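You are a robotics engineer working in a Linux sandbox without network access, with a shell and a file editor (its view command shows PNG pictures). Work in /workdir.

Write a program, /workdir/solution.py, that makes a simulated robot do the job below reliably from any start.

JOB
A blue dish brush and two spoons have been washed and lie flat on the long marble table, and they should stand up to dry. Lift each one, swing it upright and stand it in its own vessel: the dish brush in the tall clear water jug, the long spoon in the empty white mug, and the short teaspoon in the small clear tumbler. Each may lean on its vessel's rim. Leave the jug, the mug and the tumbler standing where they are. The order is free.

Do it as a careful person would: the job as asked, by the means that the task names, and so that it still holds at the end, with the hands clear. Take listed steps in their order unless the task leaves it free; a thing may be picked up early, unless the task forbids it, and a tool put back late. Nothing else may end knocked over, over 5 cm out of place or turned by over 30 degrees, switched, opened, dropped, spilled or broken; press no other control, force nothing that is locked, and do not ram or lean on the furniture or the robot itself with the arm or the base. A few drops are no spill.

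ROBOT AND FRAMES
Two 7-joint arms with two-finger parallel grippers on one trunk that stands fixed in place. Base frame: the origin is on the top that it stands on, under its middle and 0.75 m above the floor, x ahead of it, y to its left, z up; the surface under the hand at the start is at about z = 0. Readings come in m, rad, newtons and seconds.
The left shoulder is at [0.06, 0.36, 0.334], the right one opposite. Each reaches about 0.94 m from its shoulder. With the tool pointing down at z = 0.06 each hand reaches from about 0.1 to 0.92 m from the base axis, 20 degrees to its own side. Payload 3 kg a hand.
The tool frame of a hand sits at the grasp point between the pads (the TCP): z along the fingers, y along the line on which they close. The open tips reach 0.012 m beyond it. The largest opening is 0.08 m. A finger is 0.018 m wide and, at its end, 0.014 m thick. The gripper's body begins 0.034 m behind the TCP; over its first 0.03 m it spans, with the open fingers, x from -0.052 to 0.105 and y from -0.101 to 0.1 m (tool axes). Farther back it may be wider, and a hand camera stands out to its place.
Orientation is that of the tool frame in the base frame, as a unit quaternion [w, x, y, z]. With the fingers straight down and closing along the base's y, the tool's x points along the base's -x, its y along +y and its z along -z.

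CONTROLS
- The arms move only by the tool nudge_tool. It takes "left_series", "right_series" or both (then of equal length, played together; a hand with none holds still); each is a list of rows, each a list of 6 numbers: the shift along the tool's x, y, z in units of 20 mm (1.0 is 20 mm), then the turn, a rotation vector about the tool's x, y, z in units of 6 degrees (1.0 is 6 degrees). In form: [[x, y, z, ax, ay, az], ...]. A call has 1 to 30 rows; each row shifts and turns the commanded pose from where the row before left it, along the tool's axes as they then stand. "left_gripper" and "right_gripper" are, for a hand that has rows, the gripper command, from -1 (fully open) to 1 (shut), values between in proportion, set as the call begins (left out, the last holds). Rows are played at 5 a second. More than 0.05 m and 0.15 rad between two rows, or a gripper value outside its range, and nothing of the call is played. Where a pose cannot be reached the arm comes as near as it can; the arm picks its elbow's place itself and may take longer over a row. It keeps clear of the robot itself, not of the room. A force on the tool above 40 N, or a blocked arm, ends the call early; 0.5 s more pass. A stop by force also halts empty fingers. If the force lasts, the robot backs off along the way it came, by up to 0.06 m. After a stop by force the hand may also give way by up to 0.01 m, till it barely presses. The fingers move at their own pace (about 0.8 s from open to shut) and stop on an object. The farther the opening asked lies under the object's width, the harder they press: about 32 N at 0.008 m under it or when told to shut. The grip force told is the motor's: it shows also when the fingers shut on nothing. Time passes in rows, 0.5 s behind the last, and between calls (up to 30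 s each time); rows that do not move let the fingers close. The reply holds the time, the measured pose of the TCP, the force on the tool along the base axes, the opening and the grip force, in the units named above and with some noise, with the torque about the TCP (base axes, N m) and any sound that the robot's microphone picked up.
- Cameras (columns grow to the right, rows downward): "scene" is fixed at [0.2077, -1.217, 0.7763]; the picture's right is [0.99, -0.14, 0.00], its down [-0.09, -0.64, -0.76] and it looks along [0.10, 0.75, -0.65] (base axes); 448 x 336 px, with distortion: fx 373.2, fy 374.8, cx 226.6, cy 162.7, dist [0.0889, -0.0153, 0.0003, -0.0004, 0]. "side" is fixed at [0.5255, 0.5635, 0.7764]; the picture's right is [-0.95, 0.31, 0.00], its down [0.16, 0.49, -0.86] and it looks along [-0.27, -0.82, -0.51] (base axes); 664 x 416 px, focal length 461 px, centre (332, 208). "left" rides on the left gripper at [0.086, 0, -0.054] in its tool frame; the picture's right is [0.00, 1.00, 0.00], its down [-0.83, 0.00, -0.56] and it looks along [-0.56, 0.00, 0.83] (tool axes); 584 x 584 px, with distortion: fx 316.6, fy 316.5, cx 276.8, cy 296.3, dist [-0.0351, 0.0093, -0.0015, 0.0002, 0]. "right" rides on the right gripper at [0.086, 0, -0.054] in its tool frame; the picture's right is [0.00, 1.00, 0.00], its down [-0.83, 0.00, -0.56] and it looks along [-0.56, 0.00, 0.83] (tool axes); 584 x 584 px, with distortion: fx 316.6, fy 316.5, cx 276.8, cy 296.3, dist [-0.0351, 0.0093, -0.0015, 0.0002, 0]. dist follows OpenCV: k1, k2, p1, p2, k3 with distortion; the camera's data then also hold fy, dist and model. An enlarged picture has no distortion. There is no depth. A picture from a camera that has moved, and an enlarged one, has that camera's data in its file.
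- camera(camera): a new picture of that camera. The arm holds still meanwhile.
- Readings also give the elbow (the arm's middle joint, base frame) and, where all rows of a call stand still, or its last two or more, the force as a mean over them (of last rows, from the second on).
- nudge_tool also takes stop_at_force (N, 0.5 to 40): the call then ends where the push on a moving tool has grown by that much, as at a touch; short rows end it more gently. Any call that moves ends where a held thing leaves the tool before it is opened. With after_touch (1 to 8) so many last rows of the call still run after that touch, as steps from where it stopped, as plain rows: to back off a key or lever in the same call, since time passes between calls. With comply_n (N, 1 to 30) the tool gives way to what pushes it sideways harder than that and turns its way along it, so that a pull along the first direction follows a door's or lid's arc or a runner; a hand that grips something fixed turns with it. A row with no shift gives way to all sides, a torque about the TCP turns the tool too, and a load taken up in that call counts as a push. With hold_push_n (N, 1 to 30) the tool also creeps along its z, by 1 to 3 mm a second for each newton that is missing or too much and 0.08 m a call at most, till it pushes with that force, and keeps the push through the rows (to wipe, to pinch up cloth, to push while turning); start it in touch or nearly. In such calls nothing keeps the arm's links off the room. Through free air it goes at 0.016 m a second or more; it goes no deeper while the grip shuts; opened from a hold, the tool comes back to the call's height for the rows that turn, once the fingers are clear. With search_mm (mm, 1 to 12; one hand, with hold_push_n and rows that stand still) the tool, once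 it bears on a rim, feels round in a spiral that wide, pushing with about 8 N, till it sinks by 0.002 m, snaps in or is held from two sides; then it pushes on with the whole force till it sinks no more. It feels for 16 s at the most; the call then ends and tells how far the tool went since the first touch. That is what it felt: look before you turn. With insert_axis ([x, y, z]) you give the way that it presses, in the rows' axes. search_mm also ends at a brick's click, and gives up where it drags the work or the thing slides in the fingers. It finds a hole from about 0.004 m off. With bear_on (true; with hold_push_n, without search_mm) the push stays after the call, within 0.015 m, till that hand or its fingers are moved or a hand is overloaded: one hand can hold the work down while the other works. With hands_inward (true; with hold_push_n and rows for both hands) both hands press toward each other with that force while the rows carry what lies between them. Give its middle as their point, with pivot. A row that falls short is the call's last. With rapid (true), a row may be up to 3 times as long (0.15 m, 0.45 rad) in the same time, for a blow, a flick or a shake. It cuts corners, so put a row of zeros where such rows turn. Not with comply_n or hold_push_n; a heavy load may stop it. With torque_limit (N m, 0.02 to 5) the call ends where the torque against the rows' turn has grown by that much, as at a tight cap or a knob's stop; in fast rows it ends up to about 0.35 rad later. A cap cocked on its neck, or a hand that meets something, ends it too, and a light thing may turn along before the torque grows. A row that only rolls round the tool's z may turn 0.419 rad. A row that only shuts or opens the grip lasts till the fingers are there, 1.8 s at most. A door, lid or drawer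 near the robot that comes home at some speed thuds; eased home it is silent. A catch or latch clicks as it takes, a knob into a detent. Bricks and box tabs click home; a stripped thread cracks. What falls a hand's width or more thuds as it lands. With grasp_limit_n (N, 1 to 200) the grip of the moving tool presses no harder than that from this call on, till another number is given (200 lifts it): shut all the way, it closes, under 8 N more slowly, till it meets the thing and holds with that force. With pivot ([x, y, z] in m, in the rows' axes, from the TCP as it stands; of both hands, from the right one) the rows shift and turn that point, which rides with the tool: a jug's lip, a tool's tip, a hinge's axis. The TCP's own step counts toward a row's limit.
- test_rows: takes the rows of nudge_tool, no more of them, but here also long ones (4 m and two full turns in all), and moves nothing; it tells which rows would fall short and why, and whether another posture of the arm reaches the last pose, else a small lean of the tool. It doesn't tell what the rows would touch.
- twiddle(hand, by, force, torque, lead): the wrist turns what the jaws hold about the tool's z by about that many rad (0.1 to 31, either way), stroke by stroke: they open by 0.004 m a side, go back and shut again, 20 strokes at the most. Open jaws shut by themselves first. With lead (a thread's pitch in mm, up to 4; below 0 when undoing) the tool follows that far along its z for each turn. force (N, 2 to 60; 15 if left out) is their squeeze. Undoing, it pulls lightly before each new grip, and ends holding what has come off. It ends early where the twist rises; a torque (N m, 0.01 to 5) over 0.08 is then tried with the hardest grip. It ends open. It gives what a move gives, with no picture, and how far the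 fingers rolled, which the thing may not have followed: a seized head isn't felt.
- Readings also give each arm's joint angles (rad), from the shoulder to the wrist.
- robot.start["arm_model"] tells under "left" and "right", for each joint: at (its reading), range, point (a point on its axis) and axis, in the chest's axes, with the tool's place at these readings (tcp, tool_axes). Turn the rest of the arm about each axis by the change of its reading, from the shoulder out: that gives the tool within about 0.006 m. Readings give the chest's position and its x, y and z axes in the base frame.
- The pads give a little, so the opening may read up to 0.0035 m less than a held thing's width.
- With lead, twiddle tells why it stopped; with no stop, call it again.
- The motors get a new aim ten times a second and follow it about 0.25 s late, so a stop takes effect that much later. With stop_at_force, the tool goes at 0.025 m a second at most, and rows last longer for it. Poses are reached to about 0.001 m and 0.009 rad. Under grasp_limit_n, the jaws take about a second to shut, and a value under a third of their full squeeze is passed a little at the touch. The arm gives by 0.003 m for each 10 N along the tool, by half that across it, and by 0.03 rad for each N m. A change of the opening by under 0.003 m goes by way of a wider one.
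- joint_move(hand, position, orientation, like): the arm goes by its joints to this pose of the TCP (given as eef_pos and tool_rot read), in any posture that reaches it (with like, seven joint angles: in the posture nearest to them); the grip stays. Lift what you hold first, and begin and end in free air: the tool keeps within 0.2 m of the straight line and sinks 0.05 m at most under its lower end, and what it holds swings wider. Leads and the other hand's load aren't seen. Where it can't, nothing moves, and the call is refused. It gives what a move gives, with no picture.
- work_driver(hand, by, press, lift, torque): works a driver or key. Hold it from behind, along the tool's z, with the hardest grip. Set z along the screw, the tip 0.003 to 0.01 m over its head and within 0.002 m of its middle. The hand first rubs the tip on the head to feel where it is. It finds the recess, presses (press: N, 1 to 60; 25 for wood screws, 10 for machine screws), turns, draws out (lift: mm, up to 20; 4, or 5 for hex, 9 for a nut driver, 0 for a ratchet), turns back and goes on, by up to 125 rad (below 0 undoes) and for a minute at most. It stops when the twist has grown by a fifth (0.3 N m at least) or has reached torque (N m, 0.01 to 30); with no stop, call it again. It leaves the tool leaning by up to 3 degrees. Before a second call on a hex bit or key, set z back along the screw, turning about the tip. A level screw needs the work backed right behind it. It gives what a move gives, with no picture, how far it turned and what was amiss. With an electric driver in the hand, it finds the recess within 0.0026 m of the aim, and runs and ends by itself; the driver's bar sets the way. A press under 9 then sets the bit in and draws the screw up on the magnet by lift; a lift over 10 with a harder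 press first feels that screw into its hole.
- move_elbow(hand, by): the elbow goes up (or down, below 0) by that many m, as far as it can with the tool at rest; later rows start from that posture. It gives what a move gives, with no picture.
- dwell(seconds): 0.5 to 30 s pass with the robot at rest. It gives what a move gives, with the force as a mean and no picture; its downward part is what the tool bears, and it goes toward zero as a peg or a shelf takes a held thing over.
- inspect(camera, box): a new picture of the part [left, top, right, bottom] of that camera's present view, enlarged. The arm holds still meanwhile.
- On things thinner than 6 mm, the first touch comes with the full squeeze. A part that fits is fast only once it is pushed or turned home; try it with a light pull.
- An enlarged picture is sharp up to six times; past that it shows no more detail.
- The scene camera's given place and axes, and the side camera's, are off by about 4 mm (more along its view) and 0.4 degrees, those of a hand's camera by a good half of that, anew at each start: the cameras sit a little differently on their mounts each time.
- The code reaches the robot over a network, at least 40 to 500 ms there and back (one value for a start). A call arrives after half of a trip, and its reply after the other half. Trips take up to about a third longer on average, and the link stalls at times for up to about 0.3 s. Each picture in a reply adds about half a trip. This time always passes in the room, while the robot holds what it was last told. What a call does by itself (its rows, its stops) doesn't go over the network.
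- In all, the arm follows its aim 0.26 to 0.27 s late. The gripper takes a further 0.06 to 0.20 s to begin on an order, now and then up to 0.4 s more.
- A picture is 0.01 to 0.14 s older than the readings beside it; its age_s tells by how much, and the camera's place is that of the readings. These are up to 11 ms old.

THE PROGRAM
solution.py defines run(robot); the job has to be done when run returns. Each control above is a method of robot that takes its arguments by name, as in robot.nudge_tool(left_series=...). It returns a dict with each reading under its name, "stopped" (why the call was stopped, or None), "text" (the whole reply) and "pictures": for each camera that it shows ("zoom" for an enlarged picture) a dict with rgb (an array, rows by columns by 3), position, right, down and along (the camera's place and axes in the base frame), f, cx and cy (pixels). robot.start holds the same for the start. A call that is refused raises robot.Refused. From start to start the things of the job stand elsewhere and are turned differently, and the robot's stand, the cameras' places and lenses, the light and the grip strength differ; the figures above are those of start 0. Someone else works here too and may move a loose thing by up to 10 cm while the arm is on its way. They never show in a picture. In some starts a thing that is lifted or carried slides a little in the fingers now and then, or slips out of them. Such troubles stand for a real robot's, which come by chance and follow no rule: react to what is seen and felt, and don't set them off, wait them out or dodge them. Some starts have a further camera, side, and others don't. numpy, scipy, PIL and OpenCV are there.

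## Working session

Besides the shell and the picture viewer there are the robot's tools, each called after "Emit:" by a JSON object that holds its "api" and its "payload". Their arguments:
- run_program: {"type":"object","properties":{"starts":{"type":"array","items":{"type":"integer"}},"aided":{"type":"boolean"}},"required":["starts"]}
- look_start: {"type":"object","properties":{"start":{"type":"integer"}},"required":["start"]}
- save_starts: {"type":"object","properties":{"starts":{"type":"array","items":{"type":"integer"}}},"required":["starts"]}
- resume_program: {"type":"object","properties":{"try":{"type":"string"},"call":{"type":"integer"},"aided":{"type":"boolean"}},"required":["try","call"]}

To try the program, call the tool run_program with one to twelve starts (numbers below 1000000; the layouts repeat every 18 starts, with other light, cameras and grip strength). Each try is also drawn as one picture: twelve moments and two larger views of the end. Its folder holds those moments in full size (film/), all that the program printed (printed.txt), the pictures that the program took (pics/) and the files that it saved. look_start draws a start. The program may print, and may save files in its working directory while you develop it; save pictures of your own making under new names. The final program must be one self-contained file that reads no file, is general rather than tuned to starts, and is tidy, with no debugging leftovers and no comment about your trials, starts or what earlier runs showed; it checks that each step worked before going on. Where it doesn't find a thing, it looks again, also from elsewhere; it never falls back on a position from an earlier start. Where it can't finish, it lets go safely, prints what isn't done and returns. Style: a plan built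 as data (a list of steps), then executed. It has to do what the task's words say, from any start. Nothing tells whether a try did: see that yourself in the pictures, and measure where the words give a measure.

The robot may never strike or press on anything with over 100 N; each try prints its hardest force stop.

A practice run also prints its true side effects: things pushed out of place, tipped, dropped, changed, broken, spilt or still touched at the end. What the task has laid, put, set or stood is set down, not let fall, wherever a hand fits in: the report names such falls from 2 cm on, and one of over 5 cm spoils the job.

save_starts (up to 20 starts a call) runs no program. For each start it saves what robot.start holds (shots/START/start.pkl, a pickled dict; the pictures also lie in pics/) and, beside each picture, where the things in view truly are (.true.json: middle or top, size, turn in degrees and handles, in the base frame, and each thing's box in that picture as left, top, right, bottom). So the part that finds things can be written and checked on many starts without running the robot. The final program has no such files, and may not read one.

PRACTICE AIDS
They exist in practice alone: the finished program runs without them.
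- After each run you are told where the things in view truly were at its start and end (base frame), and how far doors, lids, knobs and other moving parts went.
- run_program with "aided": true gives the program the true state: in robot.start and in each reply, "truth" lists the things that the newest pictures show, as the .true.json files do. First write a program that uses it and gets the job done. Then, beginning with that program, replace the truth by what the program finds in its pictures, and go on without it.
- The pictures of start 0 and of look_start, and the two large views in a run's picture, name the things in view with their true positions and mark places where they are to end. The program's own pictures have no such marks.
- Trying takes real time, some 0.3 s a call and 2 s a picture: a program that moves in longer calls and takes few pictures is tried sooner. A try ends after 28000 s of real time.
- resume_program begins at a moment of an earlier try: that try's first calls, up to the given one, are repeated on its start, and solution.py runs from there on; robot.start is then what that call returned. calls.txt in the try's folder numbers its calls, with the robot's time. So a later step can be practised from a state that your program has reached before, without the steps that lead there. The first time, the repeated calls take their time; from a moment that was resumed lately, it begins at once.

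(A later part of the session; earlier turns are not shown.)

```bash
cd /workdir; cat src/room.py; cat ed.py; cat build.sh
```

```text
# ---------------------------------------------------------------- the table
class Table:
    """The table stands in a corner: one wall along its far side, the other beyond its left end."""
    HALF = np.array([0.38, 0.7])
    OPEN = 0.28  # from here on, the corner is crowded with other things

    def __init__(self, centre):
        self.centre = np.array([centre[0], centre[1], 0.0])
        self.facing = 1.0 if centre[0] > 0 else -1.0
        corners = self.place(np.array([[-1.2, -1.2], self.HALF + [0.028, 0.15]]))
        self.bounds = corners.min(0), corners.max(0) + 0.95 * UP

    def place(self, local):
        """From the table's own axes, x toward the wall and y toward the corner, to the base frame."""
        return self.centre + self.facing * np.pad(np.asarray(local, float), [(0, 0)] * (np.ndim(local) - 1) + [(0, 1)])

    def local(self, points):
        return self.facing * (np.asarray(points) - self.centre)[..., :2]

    def inset(self, points):
        return (self.HALF - np.abs(self.local(points))).min(-1)

    def cells(self, size):
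        x, y = (np.arange(size / 2 - half, half, size) for half in self.HALF)
        return self.place(np.stack(np.meshgrid(x, y), -1).reshape(-1, 2))


def sub(f,a,b,n=1):
    s=open('/workdir/src/'+f.removesuffix('.py')+'.py').read(); assert s.count(a)>=1,(f,a); open('/workdir/src/'+f.removesuffix('.py')+'.py','w').write(s.replace(a,b) if n==0 else s.replace(a,b,n))
def cut(f,a,b,new):
    """replace from the start of a up to the start of b"""
    s=open('/workdir/src/'+f.removesuffix('.py')+'.py').read(); i=s.index(a); j=s.index(b,i+1) if b else len(s); open('/workdir/src/'+f.removesuffix('.py')+'.py','w').write(s[:i]+new+s[j:])
#!/bin/bash
cd /workdir/src; for f in "$@"; do cat $f.py; done > ../solution.py
```

```bash
cd /workdir; sed -n 186,372p src/job.py
```

```text
        rng, count = self.rig.rng, 500
        target = cells[rng.choice(len(cells), count, p=need / need.sum())]
        eye = target + np.c_[rng.normal(0, 0.09, (count, 2)), rng.uniform(0.42 * reach, min(0.9 * reach, 0.5), count)]
        rot, pos = camera_pose(eye, target + np.c_[rng.normal(0, 0.06, (count, 2)), np.zeros(count)], heading(rng.uniform(0, 2 * np.pi, count)))
        q = postures(self.arm, rot, pos, ROLLS).reshape(count, -1, 7)
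        effort = np.where(slack(q) > 0.2, np.linalg.norm(q - space.q, axis=-1), np.inf)
        q, effort = q[np.arange(count), effort.argmin(1)], effort.min(1)
        effort += sum(5 * np.exp(-np.linalg.norm(eye - earlier, axis=1) / 0.06) for earlier in self.eyes[-5:])
        keep = np.argsort(effort)[:min(250, np.isfinite(effort).sum())]
        keep = keep[space.gap(q[keep], TRAVEL) > 0]
        if not len(keep):
            raise Setback('there is no place to look from')
        best = keep[np.argmax((self.seen_from(q[keep], cells, reach) @ need + 0.01) / (1 + 0.12 * effort[keep]))]
        self.eyes.append(eye[best])
        return q[best]


class Job:
    """The steps of the job. Each checks what it did, and raises a Setback if that is not as planned."""

    def __init__(self, robot):
        self.rig = Rig(robot)
        self.scene = Scene(self.rig)
        self.seat = self.pick = self.stance = None
        self.retreat, self.doubted, self.done = [], {*UTENSILS, *VESSELS}, set()
        self.put_off, self.regrips = Counter(), Counter()

    # ------------------------------------------------------------ moving
    @property
    def arm(self):
        return self.scene.arm

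    @property
    def held(self):
        return self.scene.held

    def space(self):
        return self.scene.space(self.arm, [self.held], load=load_of(self.held, self.seat) if self.held else None)

    def use(self, arm):
        """Makes this the working arm, with the other one folded away."""
        self.scene.arm = OTHER[arm]
        if np.abs(self.rig.q(self.arm) - self.scene.parks[self.arm]).max() > 0.2:
            self.travel(self.scene.parks[self.arm])
        self.scene.arm = arm

    def travel(self, q):
        self.rig.travel(self.space(), q, self.check)

    def move(self, poses, step=0.02, **options):
        self.check(self.rig.slide(self.arm, poses, step, **options))

    def lose(self, name):
        """The held utensil is taken to be under where it was held, and in its vessel if that is near, till it is seen."""
        scene, (rot, pos) = self.scene, compose(self.rig.pose(self.arm), seated(name, self.seat))
        scene.held, scene.spots[name] = None, Spot(pos * [1, 1, 0], np.arctan2(rot[1, 0], rot[0, 0]))
        if np.linalg.norm(scene.spots[name].centre - scene.spots[HOMES[name]].centre) < 0.11:
            scene.stood.add(name)
        self.doubted.add(name)

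    def check(self, stopped=None):
        """What was held has to be in the hand still, and a move has to have come to its end."""
        if self.held and (self.rig.width(self.arm) < EMPTY or 'left the tool' in (self.rig.state['stopped'] or '')):
            name = self.held
            self.lose(name)
            raise Setback(f'the {name} slipped out of the fingers')
        if stopped:
            raise (self.bump if 'force' in stopped else Setback)(f'the {self.arm} hand did not get through: {stopped}')

    def bump(self, trouble):
        """The setback for a touch that was not expected: the vessels near the hand may have been moved."""
        hand = self.rig.pose(self.arm)[1] * [1, 1, 0]
        self.doubted |= {name for name in VESSELS.keys() & self.scene.spots if np.linalg.norm(self.scene.spots[name].centre - hand) < 0.3}
        return Setback(trouble)

    def feel_down(self, pose, early, late):
        """Lowers the tool to this pose and on till it touches; tells how far above the pose that was, or None."""
        before = np.inf
        for high, step in ((early, 0.005), (-late, 0.0015)):
            while self.rig.slide(self.arm, [shifted(pose, high * UP)], step, stop_at_force=3):
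                self.check()
                height = self.rig.pose(self.arm)[1][2] - pose[1][2]
                if abs(height) < 0.0015 or height > before - 0.0015:
                    return height
                before = height
        return None

    def back_off(self):
        """Takes the hand back along its way in, from where it now is; straight up if there is none."""
        poses, self.retreat = self.retreat, []
        height = self.rig.aim[self.arm][1][2]
        poses = [shifted(self.rig.aim[self.arm], HOVER * UP)] if poses is None else [pose for pose in poses if pose[1][2] > height]
        if poses:
            self.move(poses, 0.015)

    def let_go(self, opening):
        self.scene.held = None
        self.rig.grip(self.arm, opening)
        self.back_off()

    # ------------------------------------------------------------ looking
    def look(self, at_load=False, earlier=()):
        """A picture from the working hand. A vessel that it should show, and does not, is doubted from now on."""
        sight = Sight(self.rig.picture(self.arm), self.arm, self.rig.state)
        if at_load:
            self.measure_seat([*earlier, sight])
        if self.held:
            rot, pos = compose(sight.hand, seated(self.held, self.seat))
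            sight.hide(edges_at(sight, self.held, rot[None], pos[None])[0][0])
        for name in sorted(VESSELS.keys() - self.doubted):
            found = match(name, [sight], self.scene.spots[name], self.rig.rng, 4)
            if found.view > 0.9 and found.quality < 0.25:
                note('doubt', name, found.quality, found.view)
                self.doubted.add(name)
        return sight

    def examine(self, name, sight, spot, enough):
        """The best match round this spot, and the picture for it: an enlarged one of a spoon that shows faintly or lies at an arm's foot."""
        found = self.scene.find(name, [sight], self.doubted, spot)
        faint = name in SPOONS and 0.3 < found.quality < enough
        if box := (faint or by_foot(name, spot)) and sight.box_round(points_of(name, spot)):
            sight = Sight(self.rig.enlargement(self.arm, box), self.arm, self.rig.state, enlarged=True)
            found = self.scene.find(name, [sight], self.doubted, spot, 0.07)
        note('close', name, sight.enlarged, found.quality, found.view, error(name, found.spot))
        return found, sight

    def go_and_look(self, cells, need, reach=0.8):
        """Takes the hand camera to where it sees most of the cells that need a look; to another such place if it cannot get there."""
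        for left in (2, 1, 0):
            held = self.held
            try:
                self.travel(self.scene.lookout(self.space(), cells, need, reach))
                return self.look()
            except Setback:
                if held != self.held or not left:
                    raise

    def look_at(self, points, reach):
        return self.go_and_look(points, np.ones(len(points)), 0.65 if self.held else reach)

    def look_further(self, sights, height, near=None):
        """A picture of what these have not shown of the table at this height; first of the open part, or of that near a spot."""
        cells = self.scene.table.cells(0.045)
        need = np.interp(self.scene.table.local(cells)[:, 1], [0.1, 0.35], [1, 0.1])
        if near:
            need *= 0.02 + np.exp(-np.linalg.norm(cells - near.centre, axis=1) ** 2 / 0.03)
        cells = cells + height * UP
        for sight in sights:
            need *= 1 - 0.7 * sight.sample(sight.shown, cells) * well_seen(cells - sight.eye, 0.8)
        return self.go_and_look(cells, need)

    def survey(self):
        """Finds the table, what stands in the way, and the things of the job."""
        scene, sights = self.scene, []
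        fixed = [Sight(picture, camera, self.rig.start) for camera, picture in self.rig.start['pictures'].items()]
        scene.table = find_table(fixed)
        scene.choose_parks()
        self.use(scene.arms[0])
        for _ in range(7):
            sights.append(self.look_further(sights, 0))
        scene.table = find_table(fixed + sights)
        scene.clutter = [*find_boxes(fixed + sights, scene.table), block(scene.table.place([0.16, Table.OPEN + 0.22]), 0.27, 0, (0.22, 0.22))]
        note('table', scene.table.centre, [np.r_[scene.table.local(b[:3]), b[4:7]] for b in scene.clutter[:-1]])
        for name in [*VESSELS, *UTENSILS]:
            self.locate(name, sights, 4)

    def confirm(self, name, guess, sights, reaches):
        """Looks at a guessed spot from close by; tells the match there, and whether the guess or a second look bears it out."""
        for reach in reaches:
            sights.append(self.look_at(points_of(name, guess.spot), reach))
            found, sight = self.examine(name, sights[-1], guess.spot, 1.55 - guess.quality)
            if found.quality < 0.52 or found.view < (0.45 if sight.enlarged else 0.3):
                break
            if guess.quality + found.quality > (1.3 if sight.enlarged else 1.55) and same_spot(name, guess.spot, found.spot, 0.012, [sight]):
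                return found, True
            if not sight.enlarged:
                break
            guess = found
        return found, False

    def locate(self, name, sights, rounds, last=None):
        """Finds a thing in these pictures or in further ones, first near where it last was, and makes sure of it; tells whether it did."""
        refuted = []
        for turn in range(rounds):
            if last and not turn:
                guess = Match(0.65, 1, last)
            else:
```

```bash
cd /workdir; cat src/main.py src/sight.py
```

```text
# ---------------------------------------------------------------- the plan
FETCH, STAND = (Job.make_room, Job.lift), (Job.bring, Job.lower, Job.release)
PLAN = [(name, vessel, FETCH + STAND) for name, vessel in HOMES.items()]


def attempt(step, *arguments, times=1):
    """Tries a step up to so many times; tells what went wrong the last time, or None once it works."""
    for left in reversed(range(times)):
        try:
            return step(*arguments)
        except Setback as setback:
            note('SETBACK', setback)
            if not left:
                return setback


def work_through(job):
    """Carries out the plan. A task that is set back starts anew, or waits for the others; tells the last trouble of each."""
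    tries, waiting, troubles = dict.fromkeys(HOMES, 16), set(), {}
    while pending := [task for task in PLAN if task[0] not in job.done and tries[task[0]] > 0]:
        if all(task[0] in waiting for task in pending):
            tries.update({name: tries[name] - 2 for name in waiting})
            waiting.clear()
        name, vessel, steps = next(task for task in pending if task[0] not in waiting)
        LOG['task'] = name  # dev
        if time.time() - LOG['t0'] > 2700: break  # dev
        tries[name] -= 1
        setbacks = (attempt(step, job, name, vessel) for step in steps if not (job.held and step in FETCH))
        troubles[name] = next(filter(None, setbacks), None)
        if troubles[name]:
            keep = tries[name] % 2 and tries[name] > 0 and not isinstance(troubles[name], PoorHold)
            attempt(job.recover, name if keep else None, times=3)
        if name in job.done:
            waiting.clear()
        elif not job.held and (isinstance(troubles[name], NoRoom) or tries[name] % 4 == 0):
            waiting.add(name)
        if job.held and tries[name] <= 0:
            attempt(job.abandon)
    return troubles


def run(robot):
    robot = spy(robot)  # dev
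    job = Job(robot)
    unseen = attempt(job.survey, times=3)
    troubles = dict.fromkeys(HOMES, unseen) if unseen else work_through(job)
    attempt(job.finish, times=2)
    for name, vessel, _ in PLAN:
        print(f'The {name} stands in the {vessel}.' if name in job.done else f'Not done: the {name} is not in the {vessel}, as {troubles.get(name)}.')
# ---------------------------------------------------------------- pictures of the table
def pedestal(y):
    """Clouds of points whose outlines cover an arm's fixed foot above its plate."""
    hump = np.array([(-0.132, side * 0.042, z) for side in (-1, 1) for z in (0.0, 0.07)])
    column = ring(0.06, 12)
    return [cloud + [0.06, y, 0] for cloud in (np.vstack([hump, ring(0.075, 16), column + 0.14 * UP]), np.vstack([column, column + 0.26 * UP]))]


PLATES = [np.array([(x, y + side * half, z) for x, half in ((-0.095, 0.02), (-0.079, 0.067), (0.063, 0.095), (0.082, 0.075))
                    for side in (-1, 1) for z in (0, 0.008)]) for y in (-0.36, 0.36)]
PLATE_SIDES = [np.array([(x, y + side * (half + out), z) for x, half in ((-0.079, 0.067), (0.063, 0.095))
                         for out in (-0.004, 0.003) for z in (0, 0.008)]) for y in (-0.36, 0.36) for side in (-1, 1)]
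FIXTURES = pedestal(-0.36) + pedestal(0.36) + [np.vstack([ring(0.046, 14), ring(0.046, 14) + 0.04 * UP]),
                                               np.vstack([ring(0.022, 8), ring(0.022, 8) + 0.09 * UP]),
                                               np.array([(x, y, z) for x in (-0.128, 0.08) for y in (-0.034, 0.034) for z in (0.07, 0.105)])]
BASES = np.array([(x, y, z, r) for y in (-0.36, 0.36) for x, z, r in ((0.06, 0.05, 0.07), (0.06, 0.14, 0.062), (-0.02, 0.05, 0.07))]
                 + [(*p, r) for a, b, r in MAST for p in np.linspace(a, b, int(np.linalg.norm(np.subtract(a, b)) / r / 1.2) + 1)])


def edge_layers(colours, blur, sharp=False):
    """Lightness, blueness against the marble's, and the way that edges run (as cosine and sine of twice their normal's angle, fading where they are faint).
    If only sharp ones are to count, shadows and the marble's veins drop out."""
    detail, faint = (colours - cv2.GaussianBlur(colours, (0, 0), 2), 0.007) if sharp else (colours, 0.02)
    x, y = (cv2.Sobel(detail, -1, k, 1 - k, scale=1 / 8) for k in (1, 0))
    cos, sin, strength = (cv2.GaussianBlur(part.mean(-1), (0, 0), blur) for part in (x * x - y * y, 2 * x * y, x * x + y * y + faint ** 2))
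    soft = cv2.GaussianBlur(colours, (0, 0), 0.85 * blur - 0.5)
    light, blue = soft.mean(-1), soft[..., 2] - soft[..., 0]
    return np.dstack([light, blue - np.median(blue[light >= np.percentile(light, 65)]), cos / strength, sin / strength])


def lookup(layer, pixels):
    """The values of a picture's layer at these places; zero outside."""
    flat = np.pad(pixels.reshape(-1, 2).astype(np.float32), ((0, -(pixels.size // 2) % 1024), (0, 0))).reshape(-1, 1024, 2)
    values = cv2.remap(layer, flat, None, cv2.INTER_LINEAR)
    return values.reshape(-1, *layer.shape[2:])[:pixels.size // 2].reshape(pixels.shape[:-1] + layer.shape[2:])


class Sight(View):
    """A picture, in shades that do not depend on the light, with the parts that the robot hides."""

    def __init__(self, picture, camera, state, enlarged=False):
        super().__init__(picture)
        self.enlarged = enlarged
        self.hand = compose((self.axes, self.eye), inverse((CAMERA_AXES, CAMERA_PLACE)))
        self.frame = np.zeros(self.rgb.shape[:2], np.uint8)
        self.frame[4:-4, 4:-4] = 1
        if camera in OTHER:
            self.frame[max(int(self.centre[1] + 0.734 * self.focal[1]), 0):] = 0
        self.shown, self.layers = self.frame * (1 - self.robot_outline(camera, state)), {}

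    def colours(self, blur=0.0):
        return np.log(cv2.GaussianBlur(self.rgb.astype(np.float32), (0, 0), np.hypot(blur, 0.7)) + 6)

    def tint(self):
        """Red against green and green against blue, nought on the marble."""
        colours = self.colours(1.0)
        light, tint = colours.mean(-1), colours[..., :2] - colours[..., 1:]
        usable = tint[(light > np.median(light)) & (self.rgb.max(-1) < 250)]
        return tint - np.median(usable[usable.sum(1) < np.percentile(usable.sum(1), 45)], 0)

    def robot_outline(self, camera, state):
        mask = np.zeros(self.rgb.shape[:2], np.uint8)
        clouds = FIXTURES + (PLATE_SIDES if self.enlarged else PLATES)
        balls = [np.c_[np.linspace(*MAST[0][:2], 60), np.full(60, 0.021)]]
        for arm in OTHER:
            q, width = state[arm + '_joint angles'], state[arm + '_grip_width']
            parts = BALLS[BALLS[:, 0] < 6] if arm == camera else np.vstack([BALLS, finger_balls(width)])
            balls.append(np.c_[ball_places(arm, q, parts)[0], parts[:, 4] + 0.006])
            if arm == camera:
                rot, pos = self.hand
                for levels in (((0.013, 0, 0.016), (-0.013, 0, 0.018)), ((-0.012, 0.006, 0.018), (-0.036, 0.012, 0.032))):
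                    clouds += [pos + np.array([(x, side * (width / 2 + y), z) for z, *ys in levels for y in ys for x in (-0.011, 0.011)]) @ rot.T
                               for side in (-1, 1)]
        balls, (rows, columns) = np.vstack(balls), mask.shape
        rays = unit(self.rays(grid_of((1.5, 1.5), (columns, rows), 4)[..., :2]))
        far = np.linalg.norm(balls[:, :3] - self.eye, axis=1)
        off = np.arccos(np.clip(rays @ unit(balls[:, :3] - self.eye).T, -1, 1)) - np.arcsin(np.minimum(balls[:, 3] / far, 1))
        mask[cv2.resize(off.min(1).reshape(len(range(2, rows + 1, 4)), -1), (columns, rows)) < 0] = 1
        for cloud in clouds:
            ahead = cloud[(cloud - self.eye) @ self.axes[:, 2] > 0.01]
            if len(ahead) > 2:
                cv2.fillConvexPoly(mask, cv2.convexHull(self.project(ahead).round().astype(np.int32)), 1)
        return mask

    def hide(self, outline):
        corners = [self.project(outline).round().astype(np.int32)]
        cv2.polylines(cv2.fillPoly(self.shown, corners, 0), corners, True, 0, 12)

    def sample(self, layer, points):
        return lookup(layer, self.project(points))

    def box_round(self, points):
        """A square of the picture round those of these points that it shows; None if that is not worth enlarging."""
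        pixels = self.project(points[self.sample(self.shown, points) > 0, None] + ring(0.036, 8)).reshape(-1, 2)
        half = max(np.ptp(pixels, axis=0).max() / 2, 50) if len(pixels) else np.inf
        if half > 200:
            return None
        middle = np.clip((pixels.min(0) + pixels.max(0)) / 2, half, len(self.rgb) - 1 - half)
        return np.r_[middle - half, middle + half].round().astype(int).tolist()

    def across(self, starts, ends):
        """Where pieces of edge appear, and their normals: outward, if the inside is on their left."""
        first, second = self.project(starts), self.project(ends)
        return (first + second) / 2, unit(second - first)[..., ::-1] * [-1, 1]

    def cues(self, starts, ends):
        """For pieces of edge: where they appear, and how the picture there agrees with each cue. From close by, sharpness tells more than shade."""
        middle, normal = self.across(starts, ends)
        scale = self.focal[0] / np.median(np.linalg.norm(starts[::8] - self.eye, axis=-1))
        blur = round(scale / 900) if self.enlarged else 1 + np.digitize(scale, [1580, 2530])
        if blur not in self.layers:
            self.layers[blur] = (4096 * edge_layers(self.colours(), blur, self.enlarged)).astype(np.int16)
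        inner, on, outer = (lookup(self.layers[blur], middle + side * 2 * blur * normal) / 4096 for side in (-1, 0, 1))
        aligned = on[..., 2] * (2 * normal[..., 0] ** 2 - 1) + on[..., 3] * 2 * normal.prod(-1)
        step, line = outer[..., 0] - inner[..., 0], np.minimum(inner[..., 0], outer[..., 0]) - on[..., 0]
        faint, dark, line, blue = np.tanh([step / 0.1, step / 0.4, line / 0.15, (inner[..., 1] - outer[..., 1]) / 0.25])
        dark += 0.35 * (blur - 1) * (aligned - dark)
        if self.enlarged:
            off_marble = np.clip(2 * np.abs(outer[..., 1] + 0.08) - 0.32, 0, 1)
            aligned = dark = aligned - off_marble
        return middle, np.stack([aligned, faint, dark, line, blue], -1)

    def nearest_edges(self, middle, normal):
        """The sharpest change of colour close to each of these places, to a fraction of a pixel."""
        steps = np.arange(-4, 4.1, 0.25)
        profiles = lookup(np.exp(self.colours()), middle[:, None] + steps[:, None] * normal[:, None])
        change = np.linalg.norm(profiles[:, 4:] - profiles[:, :-4], axis=-1) * np.exp(-(steps[2:-2] / 4) ** 2)
        peak = np.maximum(change - 0.7 * change.max(1, keepdims=True), 0) + 1e-6
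        return middle + (peak @ steps[2:-2] / peak.sum(1))[:, None] * normal


def well_seen(ray, reach):
    """How well something on the table shows at the end of this ray: best from near and from above."""
    far = np.linalg.norm(ray, axis=-1)
    return np.clip(2.7 * (1 - far / reach), 0, 1) * np.clip(4 * (-ray[..., 2] / far - 0.6), 0, 1)


def grid_of(low, high, step, height=0.0):
    x, y = np.meshgrid(np.arange(low[0], high[0], step), np.arange(low[1], high[1], step))
    return np.stack([x, y, np.full_like(x, height)], -1)


def find_table(sights):
    """Lays the table's outline where the pictures show most marble inside it and least round it."""
    step = 0.01
    cells = grid_of((-0.9, -1.5), (0.9, 1.5), step)
    votes, weights = 0, 0.3
    for sight in sights:
        marble = np.clip((0.28 - np.linalg.norm(sight.tint(), axis=-1)) / 0.08, -1, 1)
        weight = sight.sample(sight.shown, cells) * (sight.eye[2] / np.linalg.norm(cells - sight.eye, axis=-1)) ** 2
        votes, weights = votes + weight * sight.sample(marble, cells), weights + weight
    evidence = (votes / weights).astype(np.float32)
    size = np.round(2 * Table.HALF / step).astype(int)
    inside, around = (cv2.boxFilter(evidence, -1, tuple(size + rim), normalize=False, borderType=cv2.BORDER_CONSTANT) for rim in (1, 17))
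    score = 2 * inside - around
    score[(np.abs(cells[..., :2]) > Table.HALF - [0.05, 0.4]).any(-1)] = -np.inf
    return Table(cells.reshape(-1, 3)[score.argmax()])


def find_boxes(sights, table):
    """Solids for the boxes: where every picture shows the orange of their lids at a lid's height, and that cannot be the floor."""
    step, top = 0.005, 0.09
    cells = grid_of(table.centre[:2] - Table.HALF, table.centre[:2] + Table.HALF, step, top)
    votes, weights = 0, 0.2
    for sight in sights:
        orange = (sight.tint() > [0.12, 0.3]).all(-1).astype(np.float32)
        ray = (cells - sight.eye) / (sight.eye[2] - top)
        over_table = (table.local(cells + top * ray) > 0.01 - Table.HALF).all(-1)
        weight = over_table * sight.sample(sight.shown, cells) / np.linalg.norm(ray, axis=-1) ** 3
        votes, weights = votes + weight * sight.sample(orange, cells), weights + weight
    lids = cv2.morphologyEx((votes > 0.62 * weights).astype(np.uint8), cv2.MORPH_OPEN, np.ones((4, 4)))
    solids = []
    for outline in cv2.findContours(lids, cv2.RETR_EXTERNAL, cv2.CHAIN_APPROX_SIMPLE)[0]:
        centre, size, angle = cv2.minAreaRect(outline)
        if min(size) * step > 0.11:
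            solids.append(block(cells[0, 0, :2] + step * np.array(centre), top + 0.004, 0, step * (np.array(size) + 1) / 2, np.radians(angle)))
    return solids
```

```bash
cd /workdir; cat src/eyes.py; cat src/things.py
```

```text
# ---------------------------------------------------------------- finding the things
# quality: how well the edges that are in view agree, one in a clear picture; view: how much was in view, one for a whole and near sight.
Match = namedtuple('Match', 'quality view spot')
CELL = 0.003


def flat_edges(name, sights, cells):
    """The pictures laid on one level: the way that edges run there, the way in which it gets lighter or less blue, and what is in view."""
    total, weights = np.zeros((*cells.shape[:2], 5), np.float32), np.full((*cells.shape[:2], 1), 0.02, np.float32)
    for sight in sights:
        far = np.linalg.norm(cells - sight.eye, axis=-1)
        weight = sight.sample(sight.shown, cells) * (0.3 * (sight.eye[2] - cells[..., 2]) / np.maximum(far, 0.3) / far) ** 2
        if weight.any():
            blur = 0.35 * CELL * sight.focal[0] / np.average(far, weights=weight)
            layers = edge_layers(sight.sample(sight.colours(blur), cells), 1)
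            shade = -layers[..., 1] if name == 'dish brush' else layers[..., 0]
            slope = np.dstack([cv2.Sobel(shade, -1, k, 1 - k, scale=1 / 8) for k in (1, 0)])
            slope /= np.sqrt(dot(slope, slope) + (0.1 if name in UTENSILS else 0.03) ** 2)[..., None]
            total += weight[..., None] * np.dstack([layers[..., 2:], slope, np.ones_like(shade)])
            weights += weight[..., None]
    return total / weights


def likely_spots(name, sights, low, high, free, count):
    """The spots within these bounds where the pictures, laid flat, are most like a thing's outline from above."""
    starts, ends, kinds = (part.reshape(-1, part.shape[-1]) for part in edges_of(name, 10 * UP[None]))
    reach, levels = int(np.linalg.norm(starts[:, :2], axis=1).max() / CELL) + 2, np.round(starts[:, 2] / 0.08)
    cells = grid_of(low - reach * CELL, high + reach * CELL, CELL)
    yaws = np.radians(np.arange(0, 360, {'mug': 360, 'tumbler': 360, 'water jug': 20}.get(name, 6)))
    sums = np.zeros((len(yaws), 2, *np.subtract(cells.shape[:2], 2 * reach)), np.float32)
    for which in levels == np.unique(levels)[:, None]:
        layers = flat_edges(name, sights, cells + starts[which, 2].mean() * UP) * free(cells)[..., None]
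        for k, rot in enumerate(turned(UP, yaws)):
            (x, y, _), (column, row, _) = unit((ends - starts) @ rot.T).T, np.round((starts + ends) / 2 @ rot.T / CELL + reach).astype(int).T
            mixes = np.c_[y * y - x * x, -2 * x * y, y, -x] * np.repeat(np.c_[kinds[:, 0], kinds[:, [1, 2, 4]].sum(1)], 2, 1)
            outline = np.zeros((2 * reach + 1, 2 * reach + 1, 5), np.float32)
            np.add.at(outline, (row[which], column[which]), np.c_[mixes, np.ones(len(x))][which])
            sums[k] += [cv2.matchTemplate(layers[..., part], outline[..., part], cv2.TM_CCORR) for part in (slice(4), 4)]
    scores, cells = sums[:, 0] / (sums[:, 1] + 0.2 * len(starts)), cells[reach:-reach, reach:-reach]
    best, yaws, spots = scores.max(0), yaws[scores.argmax(0)], []
    while len(spots) < count and best.max() > 0.05:
        at = np.unravel_index(best.argmax(), best.shape)
        spots.append(Spot(cells[at], yaws[at]))
        best[(np.linalg.norm(cells - cells[at], axis=-1) < 0.02) & (np.cos(yaws - yaws[at]) > 0.9)] = 0
    return spots


def shown_part(name, spot, sights):
    """The middle of what these pictures show of a utensil, in its own frame, and the share of it that they show."""
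    if name in VESSELS or not sights:
        return np.zeros(3), 1
    shown = np.max([sight.sample(sight.shown, points_of(name, spot)) for sight in sights], 0) + 0.01
    return np.average(sections(name, 12)[0], 0, shown) * [1, 0, 0], max(shown.mean(), 0.25)


def match(name, sights, spot, rng, rounds):
    """Fits a thing to each picture near this spot, as each camera is a little off, and takes the mean."""
    def rate(sight, values):
        return agreement(sight, name, *compose((turned(UP, values[:, 3]), values[:, :3]), shifted(resting(name, spot.lie), -middle)))

    def merit(values):
        score, share = rate(sight, values)
        return score - 0.25 * share - 0.004 * (((values - start) / spread) ** 2).sum(1)

    middle, part = shown_part(name, spot, sights)
    start = np.r_[spot.centre + lying(spot)[0] @ middle, spot.yaw]
    spread, fits = np.array([0.003, 0.003, 0.0015, {'water jug': 0.15}.get(name, 0.035 / part)]), [(0, 0.1, start)]
    for sight in sights:
        if rate(sight, start[None])[1][0] > 0.05:
            values = climb(merit, start, spread, rng, rounds, (12 + 12 * rounds) * (3 if sight.enlarged else 1))[0]
            near = 0.35 / max(np.linalg.norm(sight.eye - spot.centre), 0.25)
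            fits.append((*(near * rating[0] for rating in rate(sight, values[None])), values))
    scores, views, values = zip(*fits)
    x, y, _, yaw = np.average(values, 0, np.maximum(scores, 1e-3) ** 2)
    return Match(sum(scores) / sum(views) / CLEAR[name], sum(views), Spot([x, y, 0] - turned(UP, yaw) @ middle, yaw, spot.lie))


def same_spot(name, first, second, tolerance, sights=()):
    """Whether two spots of a thing agree, as far as these pictures show it."""
    middle, part = shown_part(name, second, sights)
    moved = np.linalg.norm(first.centre - second.centre + (lying(first)[0] - lying(second)[0]) @ middle)
    return moved < tolerance and (name in VESSELS or np.cos(first.yaw - second.yaw) > np.cos(0.175 / part))


def find(name, sights, low, high, free, rng, last=None):
    """The best match of a thing within these bounds, on the part of the table that is free for it; in doubt, where it last was."""
    def promise(found):
        stays = last is not None and same_spot(name, found.spot, last, 0.008) and found.spot.lie == last.lie
        return (found.quality - 0.55 - 0.08 * bool(found.spot.lie) + 0.18 * stays) * found.view

    spots = likely_spots(name, sights, low, high, free, 20 if (high - low).max() > 0.15 else 5)
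    spots = [spot for spot in spots if free(points_of(name, spot)).mean() > 0.7]
    rough = sorted((match(name, sights, spot, rng, 1) for spot in spots), key=lambda found: (found.quality - 0.4) * found.view)
    fine = [match(name, sights, spot, rng, 5) for spot in [found.spot for found in rough if found.view > 0.12][-5:] + [last] * bool(last)]
    if fine and name in UTENSILS:
        spot = max(fine, key=promise).spot
        fine += [match(name, sights, spot._replace(lie=lie), rng, 5) for lie in UTENSILS[name].lies]
    return max(fine, key=promise, default=Match(0, 0, last))


def surface_points(first, second):
    """The places of the upright edges that two pictures from side by side both show, and the area that each stands for."""
    focal, base = 300, second.eye - first.eye
    down = unit(np.cross(first.axes[:, 2], base))
    rays = grid_of((-1.2, -0.9), (0.9, 0.8), 1 / focal, 1) @ np.c_[unit(base), down, np.cross(unit(base), down)].T
    views = [sight.sample(sight.colours() - sight.colours().mean(), sight.eye + rays) for sight in (first, second)]
    shift = cv2.StereoSGBM_create(0, 96, 7, 300, 2000, 1, 31, 20, 60, 1).compute(*np.clip(90 * np.array(views) + 150, 0, 255).astype(np.uint8)) / 16
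    across, along = (np.abs(cv2.Sobel(views[0], -1, k, 1 - k, scale=1 / 8)).max(-1) for k in (1, 0))
    good = (shift > 4) & (across > np.maximum(0.02, 0.6 * along)) & (first.sample(first.shown, first.eye + rays) > 0)
    pixel = np.linalg.norm(base) / shift[good]
    return first.eye + rays[good] * focal * pixel[:, None], pixel ** 2


def standing(name, pair, spot, bounds):
    """The area of what these pictures show in and over the mouth of a utensil's vessel, which stands at this spot within these walls."""
    vessel, (points, areas) = VESSELS[HOMES[name]], surface_points(*pair)
    rim = edges_at(pair[0], HOMES[name], *(part[None] for part in lying(spot)))[0][0, :32]
    off_rim = np.min([rod_distance(pair[0].project(points), *pair[0].project(ends)) for ends in zip(rim, np.roll(rim, 1, 0))], 0) > 9
    out, high = np.linalg.norm((points - spot.centre)[:, :2], axis=1) - vessel.inner, points[:, 2] - vessel.top
    over = (high > 0.006) & (out < 0.012 + 0.8 * high) & (points[:, 2] < vessel.floor + length_of(name) + 0.005)
    inside = (high > -0.04) & (out < -0.012) & (high <= 0.006) & (name in SPOONS)
    return areas[(over | inside) & off_rim & (np.minimum(points - bounds[0], bounds[1] - points)[:, :2].min(1) > 0.025)].sum()


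def seat_seen(name, sights, width, old, rng):
    """How a utensil sits in the hand that took these pictures, with this opening, and how well they agree with that."""
    def seat_at(values):
        back, pitch, roll, skew, x, y = values.T
        return Seat(back, pitch, roll, skew, old.pivot + np.stack([x * np.cos(pitch), y, -x * np.sin(pitch)], -1))

    def poses_at(values, sight):
        rot, pos = seated(name, seat_at(values))
        return sight.hand[0] @ rot, sight.hand[1] + pos @ sight.hand[0].T

    def rate(values):
        return np.mean([agreement(sight, name, *poses_at(values, sight), sight.frame) for sight in sights], 0)

    def merit(values):
        score, share = rate(values)
        return score - 0.45 * CLEAR[name] * share - 0.004 * (((values - start) / spread) ** 2).sum(1) - (np.abs(values[:, 1] - old.pitch) > 1.4)

    def outline(values, sight):
        return sight.across(*(part[0] for part in edges_at(sight, name, *poses_at(values[None], sight))[:2]))

    def misses(values):
        middle, normal = outline(values, sights[0])
        return np.r_[np.ravel(dot(middle - edges, normal) * lookup(sights[0].frame, edges)), (values - start) / spread]

    spread, fits = np.array([0.006, 0.4, 0.04 if name == 'dish brush' else 0.2, 0.025, 0.002, 0.002]), []
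    points, wide, thick = section(name, old.back + np.array([-0.008, 0.008]))
    for turn in range(4) if name in SPOONS else (0, 1, 3):  # of the brush only the handle shows, which looks alike upside down
        roll = (round(old.roll / (np.pi / 2)) + turn) % 4 * np.pi / 2
        start = np.array([old.back, old.pitch - 0.1, roll, np.sin(roll) * np.diff(points[:, 2])[0] / 0.016, 0, 0])
        misfit = abs(np.log((2 * np.hypot(wide * np.cos(roll), thick * np.sin(roll)).mean() + 0.001) / (width + 0.002)))
        if misfit < 0.6:
            values, best = climb(merit, start, spread, rng, 12, 480)
            fits.append((best - 0.1 * misfit - 0.02 * bool(turn), values, start))
    if not fits:
        return old, 0
    _, values, start = max(fits, key=lambda fit: fit[0])
    for _ in range(3):
        edges = np.array([sight.nearest_edges(*outline(values, sight)) for sight in sights])
        values = least_squares(misses, values, x_scale=spread, loss='soft_l1', f_scale=0.7).x
    score, share = rate(values[None])
    return seat_at(values * [1, 1, 1, 1, 0, 0]), score[0] / (share[0] + 0.05) / CLEAR[name]
# ---------------------------------------------------------------- the things of the job
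# A utensil's frame: x toward its bowl or head, z up as it lies, the origin on the table under its middle.
# spine: place along x, half width, height of the middle, half thickness, height where it is widest.
# grips: distances from the handle's end, best first; lies: the turns about its length at which it can come to rest.
Utensil = namedtuple('Utensil', 'spine grips opening lies')
SPOON_SPINE = np.array([
    (-94.5, 3.5, 2, 1, 2), (-90, 5.6, 2, 1, 2), (-70, 5.5, 2, 1, 2), (-50, 5.2, 4.3, 1, 4.3), (-30, 4.6, 7.9, 1, 7.9), (0, 3.3, 13.3, 1, 13.3),
    (25, 2.8, 16.8, 1, 16.8), (32, 4, 16, 1.5, 16), (37, 10.5, 12.3, 4, 15), (46, 17.2, 8.8, 6, 14), (62, 20.4, 7, 7, 13), (78, 16.7, 8.5, 5.7, 14),
    (89, 10.8, 12, 3, 14), (94.5, 5.4, 14.5, 1, 14.5)]) / 1000
BRUSH_SPINE = np.array([
    (-126, 3, 7, 3, 7), (-123, 8.3, 7, 5, 7), (-115, 12, 7, 7, 7), (-80, 12.5, 9, 8, 9), (-45, 12.2, 14, 8, 14), (-22, 10.8, 19, 8, 19),
    (0, 9, 24, 7, 24), (25, 7.8, 29, 6, 29), (50, 8, 33, 6, 33), (76, 10.3, 33, 6, 33), (83, 15, 20, 19, 29), (99, 21.5, 20, 19, 29),
    (114, 17, 20, 19, 29), (122, 7, 16, 13, 29)]) / 1000
UTENSILS = {'dish brush': Utensil(BRUSH_SPINE, (0.029, 0.021), 0.046, (0, 1.75, -1.75, 2.45, -2.45, np.pi)),
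            'spoon': Utensil(SPOON_SPINE, (0.06, 0.046, 0.032), 0.036, (0, np.pi)),
            'teaspoon': Utensil(SPOON_SPINE * 0.74, (0.037, 0.028, 0.018), 0.032, (0, np.pi))}
# Heights of the rim and the floor, radii of the opening and the body, the handle's reach from the axis.
Vessel = namedtuple('Vessel', 'top floor inner outer handle')
VESSELS = {'water jug': Vessel(0.21, 0.008, 0.047, 0.061, 0.115), 'tumbler': Vessel(0.092, 0.014, 0.036, 0.04, 0.0),
           'mug': Vessel(0.095, 0.01, 0.036, 0.04, 0.078)}
SPOONS = ('spoon', 'teaspoon')
HOMES = {'teaspoon': 'tumbler', 'spoon': 'mug', 'dish brush': 'water jug'}
Spot = namedtuple('Spot', 'centre yaw lie', defaults=[0])


def length_of(name):
    return np.ptp(UTENSILS[name].spine[:, 0])


def section(name, back):
    """A utensil's middle line, half width and half thickness at this distance from its handle's end."""
    spine = UTENSILS[name].spine
    along = spine[0, 0] + np.asarray(back)
    wide, high, thick = (np.interp(along, spine[:, 0], spine[:, k]) for k in (1, 2, 3))
    return np.stack([along, 0 * along, high], -1), wide, thick


def sections(name, count):
    return section(name, np.linspace(0, length_of(name), count))


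def skin_of(name):
    points, wide, thick = sections(name, 60)
    return np.concatenate([points + np.c_[0 * wide, a * wide, b * thick] for a, b, _ in ring(1, 8)])


@cache
def resting(name, lie):
    """The pose of a thing that has come to rest in this lie, along the x axis."""
    if not lie:
        return np.eye(3), np.zeros(3)
    skin = skin_of(name) @ turned([1, 0, 0], lie).T
    slope, offset = np.polyfit(skin[:, 0], skin[:, 1], 1)
    rots = turned([0, 1, 0], np.linspace(-0.2, 0.2, 81)) @ turned(UP, -slope)
    heights = rots[:, 2] @ skin.T
    best = np.argmin(rots[:, 2] @ (skin.mean(0) + [0.16 * length_of(name), 0, 0]) - heights.min(1))
    return rots[best] @ turned([1, 0, 0], lie), np.array([0, -offset, -heights[best].min()])


def solids_of(name, spot):
    if name in VESSELS:
        vessel = VESSELS[name]
        wall = block(spot.centre, vessel.top, vessel.outer, hole=vessel.inner)
        if name != 'water jug':
            return [wall, block(spot.centre, 0.9 * vessel.top, max(vessel.handle, vessel.outer))]
        reach = (vessel.handle - 0.02) / 2
        return [wall, block(spot.centre, 0.85 * vessel.top, vessel.outer),
                block(spot.centre + reach * heading(spot.yaw), 0.9 * vessel.top, 0.022, (reach, 0), spot.yaw)]
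    spine = UTENSILS[name].spine
    return [block(spot.centre, (spine[:, 2] + spine[:, 3]).max(), spine[:, 1].max(), (0.8 * spine[-1, 0], 0), spot.yaw)]


def points_of(name, spot):
    """Points round a vessel's rim or along a lying utensil."""
    points = ring(VESSELS[name].inner, 12) + VESSELS[name].top * UP if name in VESSELS else sections(name, 12)[0]
    return spot.centre + points @ turned(UP, spot.yaw).T


def by_foot(name, spot):
    """Whether this is a spoon that lies at an arm's foot, in its shade or partly under it."""
    return name in SPOONS and foot_distance(points_of(name, spot) + 0.05 * UP).min() < 0.015


def stood_solid(name, centre):
    """What a utensil can take up in its vessel, whichever way it leans."""
    vessel = VESSELS[HOMES[name]]
    slant = np.hypot(vessel.top - vessel.floor, 1.5 * vessel.inner)
    return block(centre, vessel.floor + length_of(name), vessel.inner * (1.5 * length_of(name) / slant - 0.5))
```

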